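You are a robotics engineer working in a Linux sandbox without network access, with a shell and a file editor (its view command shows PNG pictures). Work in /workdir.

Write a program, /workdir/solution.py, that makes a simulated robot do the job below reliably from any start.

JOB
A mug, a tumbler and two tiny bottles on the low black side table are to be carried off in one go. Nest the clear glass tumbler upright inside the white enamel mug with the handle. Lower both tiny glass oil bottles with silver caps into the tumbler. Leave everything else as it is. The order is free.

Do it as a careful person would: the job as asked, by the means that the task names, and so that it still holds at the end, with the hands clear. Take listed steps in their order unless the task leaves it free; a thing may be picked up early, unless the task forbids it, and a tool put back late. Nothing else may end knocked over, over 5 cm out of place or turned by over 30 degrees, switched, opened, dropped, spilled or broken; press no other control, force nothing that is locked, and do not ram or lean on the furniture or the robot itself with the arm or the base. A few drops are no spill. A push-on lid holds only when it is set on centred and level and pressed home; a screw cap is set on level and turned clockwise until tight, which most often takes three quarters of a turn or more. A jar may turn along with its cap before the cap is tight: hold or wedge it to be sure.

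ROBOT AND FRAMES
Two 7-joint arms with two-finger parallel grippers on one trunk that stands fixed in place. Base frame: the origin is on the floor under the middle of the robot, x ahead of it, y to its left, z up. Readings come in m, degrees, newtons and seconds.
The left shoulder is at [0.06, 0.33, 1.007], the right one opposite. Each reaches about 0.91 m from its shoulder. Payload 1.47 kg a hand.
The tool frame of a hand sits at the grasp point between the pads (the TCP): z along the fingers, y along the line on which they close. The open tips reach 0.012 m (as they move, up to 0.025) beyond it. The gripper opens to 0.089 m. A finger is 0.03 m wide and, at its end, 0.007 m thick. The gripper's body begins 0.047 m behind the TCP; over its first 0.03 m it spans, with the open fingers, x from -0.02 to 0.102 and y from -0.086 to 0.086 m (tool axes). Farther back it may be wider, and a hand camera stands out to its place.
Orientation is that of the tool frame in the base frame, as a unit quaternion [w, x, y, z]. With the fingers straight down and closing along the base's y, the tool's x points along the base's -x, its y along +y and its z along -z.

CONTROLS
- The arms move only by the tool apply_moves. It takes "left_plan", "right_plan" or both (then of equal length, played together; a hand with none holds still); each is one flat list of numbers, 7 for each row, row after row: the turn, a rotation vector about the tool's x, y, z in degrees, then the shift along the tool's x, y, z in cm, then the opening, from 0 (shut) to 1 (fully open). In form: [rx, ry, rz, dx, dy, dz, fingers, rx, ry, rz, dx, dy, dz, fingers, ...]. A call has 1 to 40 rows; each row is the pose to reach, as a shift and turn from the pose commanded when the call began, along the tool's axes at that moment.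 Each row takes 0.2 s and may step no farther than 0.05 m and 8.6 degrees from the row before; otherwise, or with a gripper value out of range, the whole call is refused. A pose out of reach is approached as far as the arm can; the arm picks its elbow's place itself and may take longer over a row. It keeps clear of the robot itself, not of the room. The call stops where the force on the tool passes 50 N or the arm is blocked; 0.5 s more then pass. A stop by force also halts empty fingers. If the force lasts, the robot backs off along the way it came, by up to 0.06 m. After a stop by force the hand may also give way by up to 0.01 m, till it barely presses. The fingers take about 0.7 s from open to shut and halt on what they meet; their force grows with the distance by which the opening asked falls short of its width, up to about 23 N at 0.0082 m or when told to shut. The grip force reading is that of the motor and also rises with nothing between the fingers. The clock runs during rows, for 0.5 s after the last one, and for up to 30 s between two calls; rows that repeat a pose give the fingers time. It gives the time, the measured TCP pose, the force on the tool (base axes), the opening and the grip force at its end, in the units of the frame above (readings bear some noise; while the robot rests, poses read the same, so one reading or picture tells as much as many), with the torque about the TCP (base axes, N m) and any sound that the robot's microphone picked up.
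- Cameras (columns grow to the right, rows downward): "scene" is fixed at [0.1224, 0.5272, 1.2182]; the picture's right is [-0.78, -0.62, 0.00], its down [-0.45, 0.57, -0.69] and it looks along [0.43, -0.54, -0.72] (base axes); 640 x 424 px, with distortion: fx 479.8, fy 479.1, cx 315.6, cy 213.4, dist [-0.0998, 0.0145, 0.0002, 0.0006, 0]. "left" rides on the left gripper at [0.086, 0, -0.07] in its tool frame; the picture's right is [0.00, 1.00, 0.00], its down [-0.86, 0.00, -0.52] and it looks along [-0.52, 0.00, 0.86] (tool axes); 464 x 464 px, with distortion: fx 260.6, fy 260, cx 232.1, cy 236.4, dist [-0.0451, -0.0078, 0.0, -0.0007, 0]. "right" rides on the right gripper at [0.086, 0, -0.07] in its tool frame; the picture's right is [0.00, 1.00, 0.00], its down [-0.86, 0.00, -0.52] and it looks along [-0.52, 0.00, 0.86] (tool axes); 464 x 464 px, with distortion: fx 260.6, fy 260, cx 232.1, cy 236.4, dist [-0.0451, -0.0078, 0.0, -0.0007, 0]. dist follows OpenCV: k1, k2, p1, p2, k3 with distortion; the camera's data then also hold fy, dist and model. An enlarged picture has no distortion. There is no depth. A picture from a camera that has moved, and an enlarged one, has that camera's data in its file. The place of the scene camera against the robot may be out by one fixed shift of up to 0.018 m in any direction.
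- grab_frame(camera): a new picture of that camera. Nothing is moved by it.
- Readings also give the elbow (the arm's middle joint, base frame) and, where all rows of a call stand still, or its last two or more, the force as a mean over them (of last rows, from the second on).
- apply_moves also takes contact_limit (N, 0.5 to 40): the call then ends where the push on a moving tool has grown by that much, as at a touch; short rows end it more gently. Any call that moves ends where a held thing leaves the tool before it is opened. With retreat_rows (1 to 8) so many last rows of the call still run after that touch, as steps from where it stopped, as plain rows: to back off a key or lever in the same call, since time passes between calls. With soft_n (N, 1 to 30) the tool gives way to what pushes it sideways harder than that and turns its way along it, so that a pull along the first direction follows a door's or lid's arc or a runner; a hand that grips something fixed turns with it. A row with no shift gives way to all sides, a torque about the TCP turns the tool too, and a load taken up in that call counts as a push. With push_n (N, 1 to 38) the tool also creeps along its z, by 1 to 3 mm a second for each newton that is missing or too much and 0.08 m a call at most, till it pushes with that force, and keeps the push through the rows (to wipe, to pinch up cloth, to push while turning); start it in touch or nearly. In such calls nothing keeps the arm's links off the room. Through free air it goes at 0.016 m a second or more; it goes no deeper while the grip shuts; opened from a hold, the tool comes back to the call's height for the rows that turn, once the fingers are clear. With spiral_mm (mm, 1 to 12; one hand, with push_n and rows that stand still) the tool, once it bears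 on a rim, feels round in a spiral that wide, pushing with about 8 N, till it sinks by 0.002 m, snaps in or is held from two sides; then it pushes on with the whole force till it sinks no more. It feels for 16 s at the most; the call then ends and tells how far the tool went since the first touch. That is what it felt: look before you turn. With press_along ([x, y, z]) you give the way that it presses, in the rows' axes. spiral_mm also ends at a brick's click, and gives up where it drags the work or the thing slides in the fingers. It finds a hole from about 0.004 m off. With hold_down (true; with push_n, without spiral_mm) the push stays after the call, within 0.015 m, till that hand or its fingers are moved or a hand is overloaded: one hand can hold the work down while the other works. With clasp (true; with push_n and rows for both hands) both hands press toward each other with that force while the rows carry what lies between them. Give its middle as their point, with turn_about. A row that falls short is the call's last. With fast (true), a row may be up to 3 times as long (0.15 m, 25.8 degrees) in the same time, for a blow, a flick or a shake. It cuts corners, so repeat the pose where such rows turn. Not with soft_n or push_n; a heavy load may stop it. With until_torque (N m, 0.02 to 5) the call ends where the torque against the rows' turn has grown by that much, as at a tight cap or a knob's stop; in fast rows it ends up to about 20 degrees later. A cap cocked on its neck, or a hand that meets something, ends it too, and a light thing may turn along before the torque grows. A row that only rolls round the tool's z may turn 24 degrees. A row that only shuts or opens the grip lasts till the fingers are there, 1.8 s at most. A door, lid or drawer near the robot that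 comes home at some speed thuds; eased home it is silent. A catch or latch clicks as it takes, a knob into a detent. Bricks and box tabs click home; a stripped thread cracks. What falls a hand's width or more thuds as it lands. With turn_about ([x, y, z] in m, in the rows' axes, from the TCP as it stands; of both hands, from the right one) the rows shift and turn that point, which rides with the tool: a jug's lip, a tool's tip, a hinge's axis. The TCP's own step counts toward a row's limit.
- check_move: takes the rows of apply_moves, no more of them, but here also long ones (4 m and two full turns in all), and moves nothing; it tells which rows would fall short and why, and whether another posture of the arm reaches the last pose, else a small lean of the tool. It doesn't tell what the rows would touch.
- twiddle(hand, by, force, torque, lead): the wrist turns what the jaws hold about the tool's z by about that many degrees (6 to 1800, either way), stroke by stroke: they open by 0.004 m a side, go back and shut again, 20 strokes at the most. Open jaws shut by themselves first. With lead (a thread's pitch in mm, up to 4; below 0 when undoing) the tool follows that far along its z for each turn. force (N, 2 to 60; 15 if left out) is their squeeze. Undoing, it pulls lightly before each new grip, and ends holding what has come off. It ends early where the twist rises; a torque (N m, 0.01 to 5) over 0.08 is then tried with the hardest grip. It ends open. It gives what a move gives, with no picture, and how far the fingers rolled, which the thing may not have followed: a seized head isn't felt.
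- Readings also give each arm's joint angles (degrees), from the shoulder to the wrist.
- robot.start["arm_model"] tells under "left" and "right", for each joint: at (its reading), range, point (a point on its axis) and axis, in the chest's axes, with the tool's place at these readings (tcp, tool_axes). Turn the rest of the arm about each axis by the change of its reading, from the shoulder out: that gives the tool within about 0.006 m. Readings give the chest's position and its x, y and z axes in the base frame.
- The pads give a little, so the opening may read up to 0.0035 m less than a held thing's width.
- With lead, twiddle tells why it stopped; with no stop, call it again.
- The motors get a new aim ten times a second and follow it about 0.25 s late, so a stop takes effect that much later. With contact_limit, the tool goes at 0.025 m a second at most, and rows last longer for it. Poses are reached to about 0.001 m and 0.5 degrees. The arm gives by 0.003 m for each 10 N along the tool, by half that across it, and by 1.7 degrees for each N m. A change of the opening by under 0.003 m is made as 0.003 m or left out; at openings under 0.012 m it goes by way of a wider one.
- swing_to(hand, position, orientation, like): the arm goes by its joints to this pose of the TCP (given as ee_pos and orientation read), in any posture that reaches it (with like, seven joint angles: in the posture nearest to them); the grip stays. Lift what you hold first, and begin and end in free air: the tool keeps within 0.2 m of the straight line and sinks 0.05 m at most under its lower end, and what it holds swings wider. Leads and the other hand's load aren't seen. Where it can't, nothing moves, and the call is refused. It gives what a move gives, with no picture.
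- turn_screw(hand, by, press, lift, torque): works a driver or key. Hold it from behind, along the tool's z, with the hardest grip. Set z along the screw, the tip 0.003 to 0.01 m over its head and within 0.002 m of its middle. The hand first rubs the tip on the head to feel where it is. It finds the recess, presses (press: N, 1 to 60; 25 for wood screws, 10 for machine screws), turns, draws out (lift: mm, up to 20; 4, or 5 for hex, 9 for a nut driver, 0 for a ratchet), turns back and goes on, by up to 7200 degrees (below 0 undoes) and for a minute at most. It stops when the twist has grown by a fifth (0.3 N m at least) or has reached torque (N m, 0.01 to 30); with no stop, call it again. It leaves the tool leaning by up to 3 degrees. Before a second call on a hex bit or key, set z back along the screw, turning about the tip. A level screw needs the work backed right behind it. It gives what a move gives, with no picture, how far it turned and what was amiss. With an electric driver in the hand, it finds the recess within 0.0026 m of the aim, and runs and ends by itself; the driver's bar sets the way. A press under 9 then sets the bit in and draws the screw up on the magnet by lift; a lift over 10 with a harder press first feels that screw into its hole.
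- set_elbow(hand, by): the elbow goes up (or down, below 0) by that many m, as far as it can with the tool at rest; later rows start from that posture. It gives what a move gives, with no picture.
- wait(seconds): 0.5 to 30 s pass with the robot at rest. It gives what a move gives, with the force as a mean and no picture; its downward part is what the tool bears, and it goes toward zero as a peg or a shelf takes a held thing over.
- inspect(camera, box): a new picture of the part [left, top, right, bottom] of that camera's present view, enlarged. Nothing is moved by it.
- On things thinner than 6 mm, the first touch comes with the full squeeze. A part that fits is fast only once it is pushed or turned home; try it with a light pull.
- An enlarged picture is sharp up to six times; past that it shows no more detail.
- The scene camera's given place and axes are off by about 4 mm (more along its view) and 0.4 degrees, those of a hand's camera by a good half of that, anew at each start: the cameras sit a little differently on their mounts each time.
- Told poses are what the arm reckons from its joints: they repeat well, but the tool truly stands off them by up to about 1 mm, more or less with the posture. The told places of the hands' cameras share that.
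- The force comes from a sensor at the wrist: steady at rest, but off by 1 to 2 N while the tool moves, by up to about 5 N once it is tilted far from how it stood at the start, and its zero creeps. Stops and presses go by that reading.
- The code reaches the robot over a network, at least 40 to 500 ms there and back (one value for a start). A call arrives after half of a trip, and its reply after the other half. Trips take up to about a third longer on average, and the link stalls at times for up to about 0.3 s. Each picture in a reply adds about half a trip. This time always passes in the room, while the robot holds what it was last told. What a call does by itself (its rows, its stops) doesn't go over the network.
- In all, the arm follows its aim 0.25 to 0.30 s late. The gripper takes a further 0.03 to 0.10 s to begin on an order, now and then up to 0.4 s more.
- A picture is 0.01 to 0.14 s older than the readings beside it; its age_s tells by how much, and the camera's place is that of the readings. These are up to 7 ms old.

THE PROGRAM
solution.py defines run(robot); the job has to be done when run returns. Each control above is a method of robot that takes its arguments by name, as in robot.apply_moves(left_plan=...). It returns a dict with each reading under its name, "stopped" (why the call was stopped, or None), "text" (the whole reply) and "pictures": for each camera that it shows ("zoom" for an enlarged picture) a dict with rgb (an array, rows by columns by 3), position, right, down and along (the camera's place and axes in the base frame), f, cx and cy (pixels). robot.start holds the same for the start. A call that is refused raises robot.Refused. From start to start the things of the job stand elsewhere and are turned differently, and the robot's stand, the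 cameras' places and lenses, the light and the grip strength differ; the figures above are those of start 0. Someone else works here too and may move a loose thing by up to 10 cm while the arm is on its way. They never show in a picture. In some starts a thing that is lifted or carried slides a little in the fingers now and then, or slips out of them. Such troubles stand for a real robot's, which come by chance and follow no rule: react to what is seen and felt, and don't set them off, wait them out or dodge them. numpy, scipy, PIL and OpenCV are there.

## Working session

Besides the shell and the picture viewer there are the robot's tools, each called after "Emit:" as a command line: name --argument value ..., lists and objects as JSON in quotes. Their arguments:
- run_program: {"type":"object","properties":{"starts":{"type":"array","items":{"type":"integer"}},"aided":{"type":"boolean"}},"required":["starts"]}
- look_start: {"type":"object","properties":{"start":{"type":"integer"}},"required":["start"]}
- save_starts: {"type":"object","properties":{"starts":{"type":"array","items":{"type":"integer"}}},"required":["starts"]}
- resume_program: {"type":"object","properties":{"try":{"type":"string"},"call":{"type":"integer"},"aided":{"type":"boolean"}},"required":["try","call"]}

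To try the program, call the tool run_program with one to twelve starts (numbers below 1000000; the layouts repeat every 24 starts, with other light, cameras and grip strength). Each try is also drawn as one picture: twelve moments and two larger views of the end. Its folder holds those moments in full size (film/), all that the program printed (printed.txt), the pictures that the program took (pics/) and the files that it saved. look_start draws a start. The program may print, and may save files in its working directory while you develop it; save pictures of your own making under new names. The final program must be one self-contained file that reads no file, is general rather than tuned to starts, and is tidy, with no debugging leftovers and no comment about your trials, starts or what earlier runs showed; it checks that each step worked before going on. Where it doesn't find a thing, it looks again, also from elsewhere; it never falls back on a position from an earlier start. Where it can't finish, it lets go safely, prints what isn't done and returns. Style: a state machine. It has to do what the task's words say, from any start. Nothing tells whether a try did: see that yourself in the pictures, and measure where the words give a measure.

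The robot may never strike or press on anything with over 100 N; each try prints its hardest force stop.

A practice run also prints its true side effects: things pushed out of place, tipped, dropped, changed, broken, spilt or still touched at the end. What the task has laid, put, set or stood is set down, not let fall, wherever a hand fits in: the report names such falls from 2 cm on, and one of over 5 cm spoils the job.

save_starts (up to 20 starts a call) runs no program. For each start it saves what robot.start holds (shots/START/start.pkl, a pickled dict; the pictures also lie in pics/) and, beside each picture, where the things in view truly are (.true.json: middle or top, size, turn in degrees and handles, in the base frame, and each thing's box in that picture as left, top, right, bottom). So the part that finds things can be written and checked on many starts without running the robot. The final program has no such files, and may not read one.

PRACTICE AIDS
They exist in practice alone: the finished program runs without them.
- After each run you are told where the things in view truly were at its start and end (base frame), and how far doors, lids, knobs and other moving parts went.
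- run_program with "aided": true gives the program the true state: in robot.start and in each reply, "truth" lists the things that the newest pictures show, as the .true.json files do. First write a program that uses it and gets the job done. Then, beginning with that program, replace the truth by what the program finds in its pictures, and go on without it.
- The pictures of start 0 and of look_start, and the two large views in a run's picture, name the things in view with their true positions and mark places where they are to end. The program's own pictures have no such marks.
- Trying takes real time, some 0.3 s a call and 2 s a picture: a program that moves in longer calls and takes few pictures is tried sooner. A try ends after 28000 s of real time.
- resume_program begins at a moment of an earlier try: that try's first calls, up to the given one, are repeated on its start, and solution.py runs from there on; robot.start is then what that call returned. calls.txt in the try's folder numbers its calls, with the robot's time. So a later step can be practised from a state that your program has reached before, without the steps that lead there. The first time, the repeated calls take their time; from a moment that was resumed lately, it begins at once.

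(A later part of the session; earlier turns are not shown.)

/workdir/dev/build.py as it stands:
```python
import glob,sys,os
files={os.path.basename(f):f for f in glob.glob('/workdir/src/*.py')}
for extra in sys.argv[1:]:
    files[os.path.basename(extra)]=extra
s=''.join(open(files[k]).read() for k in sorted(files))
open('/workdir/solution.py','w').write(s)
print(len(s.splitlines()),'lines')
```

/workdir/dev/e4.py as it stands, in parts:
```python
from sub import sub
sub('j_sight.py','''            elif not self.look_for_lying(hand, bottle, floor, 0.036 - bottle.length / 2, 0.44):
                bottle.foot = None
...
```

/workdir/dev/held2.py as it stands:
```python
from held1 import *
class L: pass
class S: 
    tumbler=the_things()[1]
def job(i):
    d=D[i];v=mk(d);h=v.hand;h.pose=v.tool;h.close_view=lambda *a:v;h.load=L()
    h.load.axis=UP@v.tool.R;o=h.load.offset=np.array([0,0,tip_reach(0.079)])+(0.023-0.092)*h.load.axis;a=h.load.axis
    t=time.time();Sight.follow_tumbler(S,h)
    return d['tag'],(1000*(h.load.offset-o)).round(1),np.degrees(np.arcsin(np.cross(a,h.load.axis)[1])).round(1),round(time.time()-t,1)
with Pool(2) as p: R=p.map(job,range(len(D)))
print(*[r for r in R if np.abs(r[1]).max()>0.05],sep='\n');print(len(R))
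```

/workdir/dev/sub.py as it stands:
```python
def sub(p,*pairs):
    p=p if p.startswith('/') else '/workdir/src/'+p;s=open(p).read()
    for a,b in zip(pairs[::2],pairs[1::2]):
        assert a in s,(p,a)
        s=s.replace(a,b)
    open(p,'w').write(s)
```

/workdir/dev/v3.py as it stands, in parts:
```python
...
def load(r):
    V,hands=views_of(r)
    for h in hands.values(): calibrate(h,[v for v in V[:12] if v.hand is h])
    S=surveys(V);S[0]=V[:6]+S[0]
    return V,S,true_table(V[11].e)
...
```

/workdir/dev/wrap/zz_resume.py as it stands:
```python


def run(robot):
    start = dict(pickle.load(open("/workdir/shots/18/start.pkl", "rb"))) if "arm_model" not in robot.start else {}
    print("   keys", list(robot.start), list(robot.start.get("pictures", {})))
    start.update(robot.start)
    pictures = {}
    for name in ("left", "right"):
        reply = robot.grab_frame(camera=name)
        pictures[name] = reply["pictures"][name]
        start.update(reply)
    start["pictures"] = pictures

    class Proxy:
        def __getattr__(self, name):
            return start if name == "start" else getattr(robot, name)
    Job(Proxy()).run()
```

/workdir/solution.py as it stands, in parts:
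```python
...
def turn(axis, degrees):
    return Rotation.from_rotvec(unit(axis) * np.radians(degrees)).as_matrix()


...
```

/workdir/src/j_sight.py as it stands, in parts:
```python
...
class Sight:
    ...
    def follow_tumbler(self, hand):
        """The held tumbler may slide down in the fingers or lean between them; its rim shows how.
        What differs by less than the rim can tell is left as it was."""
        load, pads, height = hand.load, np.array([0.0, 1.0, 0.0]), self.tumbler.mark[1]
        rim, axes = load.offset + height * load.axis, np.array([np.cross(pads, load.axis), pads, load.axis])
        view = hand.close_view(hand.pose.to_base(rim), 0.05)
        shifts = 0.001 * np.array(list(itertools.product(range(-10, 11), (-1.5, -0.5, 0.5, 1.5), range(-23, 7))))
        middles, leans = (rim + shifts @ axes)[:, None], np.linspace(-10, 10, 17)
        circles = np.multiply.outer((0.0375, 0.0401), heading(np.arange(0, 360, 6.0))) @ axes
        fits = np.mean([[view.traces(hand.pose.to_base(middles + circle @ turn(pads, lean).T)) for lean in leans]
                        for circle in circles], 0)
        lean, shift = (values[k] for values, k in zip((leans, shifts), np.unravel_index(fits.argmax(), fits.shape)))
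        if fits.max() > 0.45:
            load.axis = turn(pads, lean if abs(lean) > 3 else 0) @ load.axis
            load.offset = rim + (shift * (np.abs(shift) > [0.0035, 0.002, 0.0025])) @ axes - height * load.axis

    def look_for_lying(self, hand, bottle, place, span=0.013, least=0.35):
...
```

```bash
cd /workdir/dev; cat > e.py <<'EOF'
from sub import sub
sub('j_sight.py',
'''                        for circle in circles], 0)
        lean, shift = (values[k] for values, k in zip((leans, shifts), np.unravel_index(fits.argmax(), fits.shape)))
        if fits.max() > 0.45:
            load.axis = turn(pads, lean if abs(lean) > 3 else 0) @ load.axis
''','''                        for circle in circles], 0)
        fits -= 0.006 * np.abs(leans)[:, None] + 6 * np.abs(shifts[:, 0])   # in doubt, it has not moved
        if fits.max() > 0.42:
            lean, shift = leans[fits.max(1).argmax()], shifts[fits.max(0).argmax()]
            load.axis = turn(pads, lean * (abs(lean) > 3)) @ load.axis
''')
EOF
PYTHONPATH=. python3 e.py; python3 held2.py | tail -8; python3 build.py; awk 'length>120' ../solution.py; timeout 300 python3 fake.py 0 | tail -4; sed -n '112,122p' ../runs/042_start343/calls.txt; python3 build.py wrap/z_dev.py wrap/zz_resume.py; sed -i 's#shots/18/#shots/7/#' ../solution.py; ls ../shots | tr '\n' ' '
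```

```text
('039s330/111', array([0.1, 0. , 6. ]), np.float64(0.0), 0.9)
('039s330/134', array([0.1, 0. , 7. ]), np.float64(0.0), 0.8)
('039s330/179', array([-0.,  0.,  7.]), np.float64(0.0), 0.8)
('042s343/167', array([-7. ,  0. , -0.7]), np.float64(-7.5), 0.8)
('042s343/195', array([-4. ,  0. , -0.5]), np.float64(-6.2), 0.9)
('042s343/216', array([-2. ,  0. , -0.4]), np.float64(-5.0), 0.8)
('042s343/230', array([-4. ,  0. , -0.5]), np.float64(-6.2), 0.8)
135
1684 lines
the short bottle is let go without a touch
  plan short bottle lower left 0.012 45 0 [ 33  44   0 123   0  13  33]
The tumbler is nested in the mug and both bottles are in the tumbler.
213 19.5 least link gap 25.8
112 220.0 s grab_frame
113 222.7 s swing_to
114 225.2 s swing_to
115 227.7 s swing_to
116 228.0 s grab_frame
117 229.9 s swing_to
118 231.7 s swing_to
119 232.0 s grab_frame
120 238.1 s swing_to
121 239.8 s apply_moves
122 240.1 s inspect
1833 lines
0 1 10 11 12 13 14 15 16 17 18 19 2 20 21 22 23 24 25 26 265 267 268 269 27 272 275 281 282 288 289 293 294 295 297 298 3 301 302 306 307 309 4 5 6 7 8 9 
```

Emit:
resume_program --try "042_start343" --call 119 --aided true

```text
start 343: the program ran to its end; ended at 694 s after 272 calls; force stops 0; side effects: none; picture: runs/043_start343/film.png
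truly, at the start (base frame, m): tumbler middle [0.499, 0.129, 0.496], turned 137.0 degrees; enamel mug middle [0.456, 0.294, 0.49], turned 135.0 degrees; small oil bottle middle [0.682, -0.117, 0.461], turned -135.0 degrees; small oil bottle middle [0.665, -0.078, 0.47], turned -135.0 degrees; mixer channel one fader middle [0.711, -0.24, 0.786], slid to 0.045 (shut 0.0, open 0.06); mixer channel one mute key middle [0.74, -0.212, 0.793], slid to -0.0 (shut 0.0, open 0.002); mixer channel two fader middle [0.731, -0.26, 0.786], slid to 0.045 (shut 0.0, open 0.06); mixer channel one pan knob middle [0.759, -0.193, 0.81], turned to -0.0 degrees (shut -135.0, open 135.0); mixer channel two mute key middle [0.76, -0.231, 0.793], slid to -0.0 (shut 0.0, open 0.002); mixer channel three fader middle [0.72, -0.31, 0.773], slid to -0.0 (shut 0.0, open 0.06); mixer channel two pan knob middle [0.778, -0.212, 0.81], turned to -0.0 degrees (shut -135.0, open 135.0); mixer channel one bass knob middle [0.782, -0.17, 0.82], turned to -0.0 degrees (shut -135.0, open 135.0); mixer channel three mute key middle [0.779, -0.25, 0.793], slid to -0.0 (shut 0.0, open 0.002); mixer channel four fader middle [0.739, -0.329, 0.773], slid to -0.0 (shut 0.0, open 0.06); mixer channel two bass knob middle [0.801, -0.189, 0.82], turned to -0.0 degrees (shut -135.0, open 135.0); mixer channel three pan knob middle [0.798, -0.232, 0.81], turned to -0.0 degrees (shut -135.0, open 135.0)
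truly, at the end (base frame, m): tumbler middle [0.467, 0.283, 0.517], turned 165.0 degrees; enamel mug middle [0.456, 0.293, 0.49], turned 140.0 degrees; small oil bottle middle [0.486, 0.283, 0.494], turned -89.0 degrees; small oil bottle middle [0.451, 0.282, 0.504], turned -14.0 degrees; floor lamp middle [0.276, 0.474, 0.904], turned -45.0 degrees; oil bottle cap middle [0.451, 0.282, 0.529], turned -14.0 degrees
truly, parts that move: mixer channel one fader slides from 0 (shut) to 60 (open) mm: 45 at the start, 45 to 45 on the way, 45 at the end; mixer channel one mute key slides from 0 (shut) to 2 (open) mm: -0 at the start, -0 to -0 on the way, -0 at the end; mixer channel two fader slides from 0 (shut) to 60 (open) mm: 45 at the start, 45 to 45 on the way, 45 at the end; mixer channel one pan knob turns from -135 (shut) to 135 (open) degrees: -0 at the start, -0 to -0 on the way, -0 at the end; mixer channel two mute key slides from 0 (shut) to 2 (open) mm: -0 at the start, -0 to -0 on the way, -0 at the end; mixer channel three fader slides from 0 (shut) to 60 (open) mm: -0 at the start, -0 to -0 on the way, -0 at the end; mixer channel two pan knob turns from -135 (shut) to 135 (open) degrees: -0 at the start, -0 to -0 on the way, -0 at the end; mixer channel one bass knob turns from -135 (shut) to 135 (open) degrees: -0 at the start, -0 to -0 on the way, -0 at the end
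The tumbler is nested in the mug and both bottles are in the tumbler.
```

```bash
cut -c1-260 /workdir/runs/043_start343/dev.txt | head -40
```

```text
   keys ['stopped', 'text', 'clock', 'left_ee_pos', 'left_orientation', 'left_contact_force', 'left_torque', 'left_opening', 'left_grip_force', 'left_joint angles', 'left_elbow', 'right_ee_pos', 'right_orientation', 'right_contact_force', 'right_torque', 'righ
   table [0.224 0.158 0.   ] -45.0
   survey mug [-3 -1  0] tumbler [-3 -5  1] tilt 6 yaw 149.0 tall bottle [-2  1  0] short bottle [-4  2  0] tube [ -3  -2 -26] massager [-1  1  0]
[288] plan tumbler enter left 0.0181 95 0 [ 81  37 -35 142  74  21  28]
   confirm True tumbler [-2 -3  1] tilt 6 yaw 149.0 0.38
   confirm True mug [0 0 0] 0.47
   held offset [ 1.   0.5 84.5] -> [ 9.   0.5 84.1] axis [-0.096 -0.004 -0.995] believed tilt 5.6 true tilt 6 middle err [1.7 0.3 0.9]
   creep False tool yaw 50 foot 0.5103 (np.float64(0.513), array([-0.3,  0.3]), 1, 149.0, 135.0) 602.9:-2.6 .. 599.0:-2.5 598.3:-2.5 597.4:-2.5 596.4:-2.5 596.5:-2.5 595.6:-2.5 594.8:-2.5
   held offset [ 9.   0.5 84.1] -> [ 9.   0.5 84.1] axis [-0.096 -0.004 -0.995] believed tilt 0.3 true tilt 1 middle err [ 0.9 -0.4 -2.7]
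   creep True tool yaw 50 foot 0.486 (np.float64(0.487), array([-0.3,  1.3]), 1, 152.0, 135.0) 594.8:-2.5 .. 573.9:-2.6 573.1:-2.6 572.3:-2.5 571.5:-2.5 570.8:-1.9 570.7:-0.5 570.6:-0.4
   held offset [ 9.   0.5 84.1] -> [ 9.   0.5 84.1] axis [-0.096 -0.004 -0.995] believed tilt 0.5 true tilt 1 middle err [ 1.  -0.7 -1. ]
   creep True tool yaw 63 foot 0.478 (np.float64(0.479), array([-1.5,  1.1]), 1, 165.0, 136.0) 573.2:-3.9 .. 566.4:-2.9 565.4:-2.8 564.6:-2.8 563.7:-2.8 563.0:-2.7 562.5:-2.0 562.5:-1.9
   held offset [ 9.   0.5 84.1] -> [ 9.   0.5 84.1] axis [-0.096 -0.004 -0.995] believed tilt 0.1 true tilt 1 middle err [ 1.2 -0.5 -1. ]
   let go tumbler [0.0825 0.2631 0.4753] true [0.0815 0.2621 0.476 ]
   confirm True tumbler [1 0 0] 0.43
   confirm True mug [0 2 0] 0.59
[447] plan tall bottle stand right 0.0044 80 45 [ 15  69  -6 118 -26 -53   4]
   confirm True tall bottle [-1  1  0] 0.65
   let go tall bottle [0.2259 0.1052 0.4502] true [0.2257 0.1052 0.45  ]
   confirm True tall bottle [0 1 0] 0.41
[500] plan tall bottle lower left 0.012 -60 0 [ 34  42   0 123   0  16 -71]
   confirm True tall bottle [-1 -3  0] 0.44
   confirm True mug [0 0 0] 0.52
   confirm True tumbler [ 1 -2  0] 0.3
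   let go tall bottle [0.0721 0.249  0.4832] true [0.0708 0.2487 0.484 ]
   confirm True mug [-1 -1  0] 0.66
   confirm True tumbler [ 1 -2  0] 0.39
   into tall bottle [-3  1 -1] short bottle [-4  2  0]
[572] plan short bottle stand right 0.0137 55 45 [ 18  70   3 118  11 -54  -2]
   confirm True short bottle [0 1 0] 0.58
   let go short bottle [0.2247 0.1302 0.4503] true [0.2251 0.1299 0.45  ]
   confirm True short bottle [-1  1  0] 0.45
[628] plan short bottle lower left 0.012 30 0 [ 30  44   0 122   0  13  15]
   confirm True short bottle [-1  0  0] 0.43
   confirm True mug [0 0 0] 0.42
   confirm True tumbler [ 1 -2  0] 0.35
   let go short bottle [0.0951 0.2741 0.4935] true [0.095  0.2754 0.494 ]
   confirm True mug [-1 -3  0] 0.66
   confirm True tumbler [ 1 -2  0] 0.39
   into tall bottle [-3  0 -1] short bottle [-2 -1 -1]
```

```bash
cd /workdir/dev; python3 build.py; cd ..; awk 'length>120' solution.py | wc -l; grep -n -i -E "pickle|open\(|truth|import os|np\.save|imwrite" solution.py; cp solution.py dev/solution_044.py; rm -rf dev/src_044; cp -r src dev/src_044; sed -n '/def follow_tumbler/,/def look_for_lying/p' solution.py
```

```text
1684 lines
0
    def follow_tumbler(self, hand):
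        """The held tumbler may slide down in the fingers or lean between them; its rim shows how.
        What differs by less than the rim can tell is left as it was."""
        load, pads, height = hand.load, np.array([0.0, 1.0, 0.0]), self.tumbler.mark[1]
        rim, axes = load.offset + height * load.axis, np.array([np.cross(pads, load.axis), pads, load.axis])
        view = hand.close_view(hand.pose.to_base(rim), 0.05)
        shifts = 0.001 * np.array(list(itertools.product(range(-10, 11), (-1.5, -0.5, 0.5, 1.5), range(-23, 7))))
        middles, leans = (rim + shifts @ axes)[:, None], np.linspace(-10, 10, 17)
        circles = np.multiply.outer((0.0375, 0.0401), heading(np.arange(0, 360, 6.0))) @ axes
        fits = np.mean([[view.traces(hand.pose.to_base(middles + circle @ turn(pads, lean).T)) for lean in leans]
                        for circle in circles], 0)
        fits -= 0.006 * np.abs(leans)[:, None] + 6 * np.abs(shifts[:, 0])   # in doubt, it has not moved
        if fits.max() > 0.42:
            lean, shift = leans[fits.max(1).argmax()], shifts[fits.max(0).argmax()]
            load.axis = turn(pads, lean * (abs(lean) > 3)) @ load.axis
            load.offset = rim + (shift * (np.abs(shift) > [0.0035, 0.002, 0.0025])) @ axes - height * load.axis

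    def look_for_lying(self, hand, bottle, place, span=0.013, least=0.35):
```

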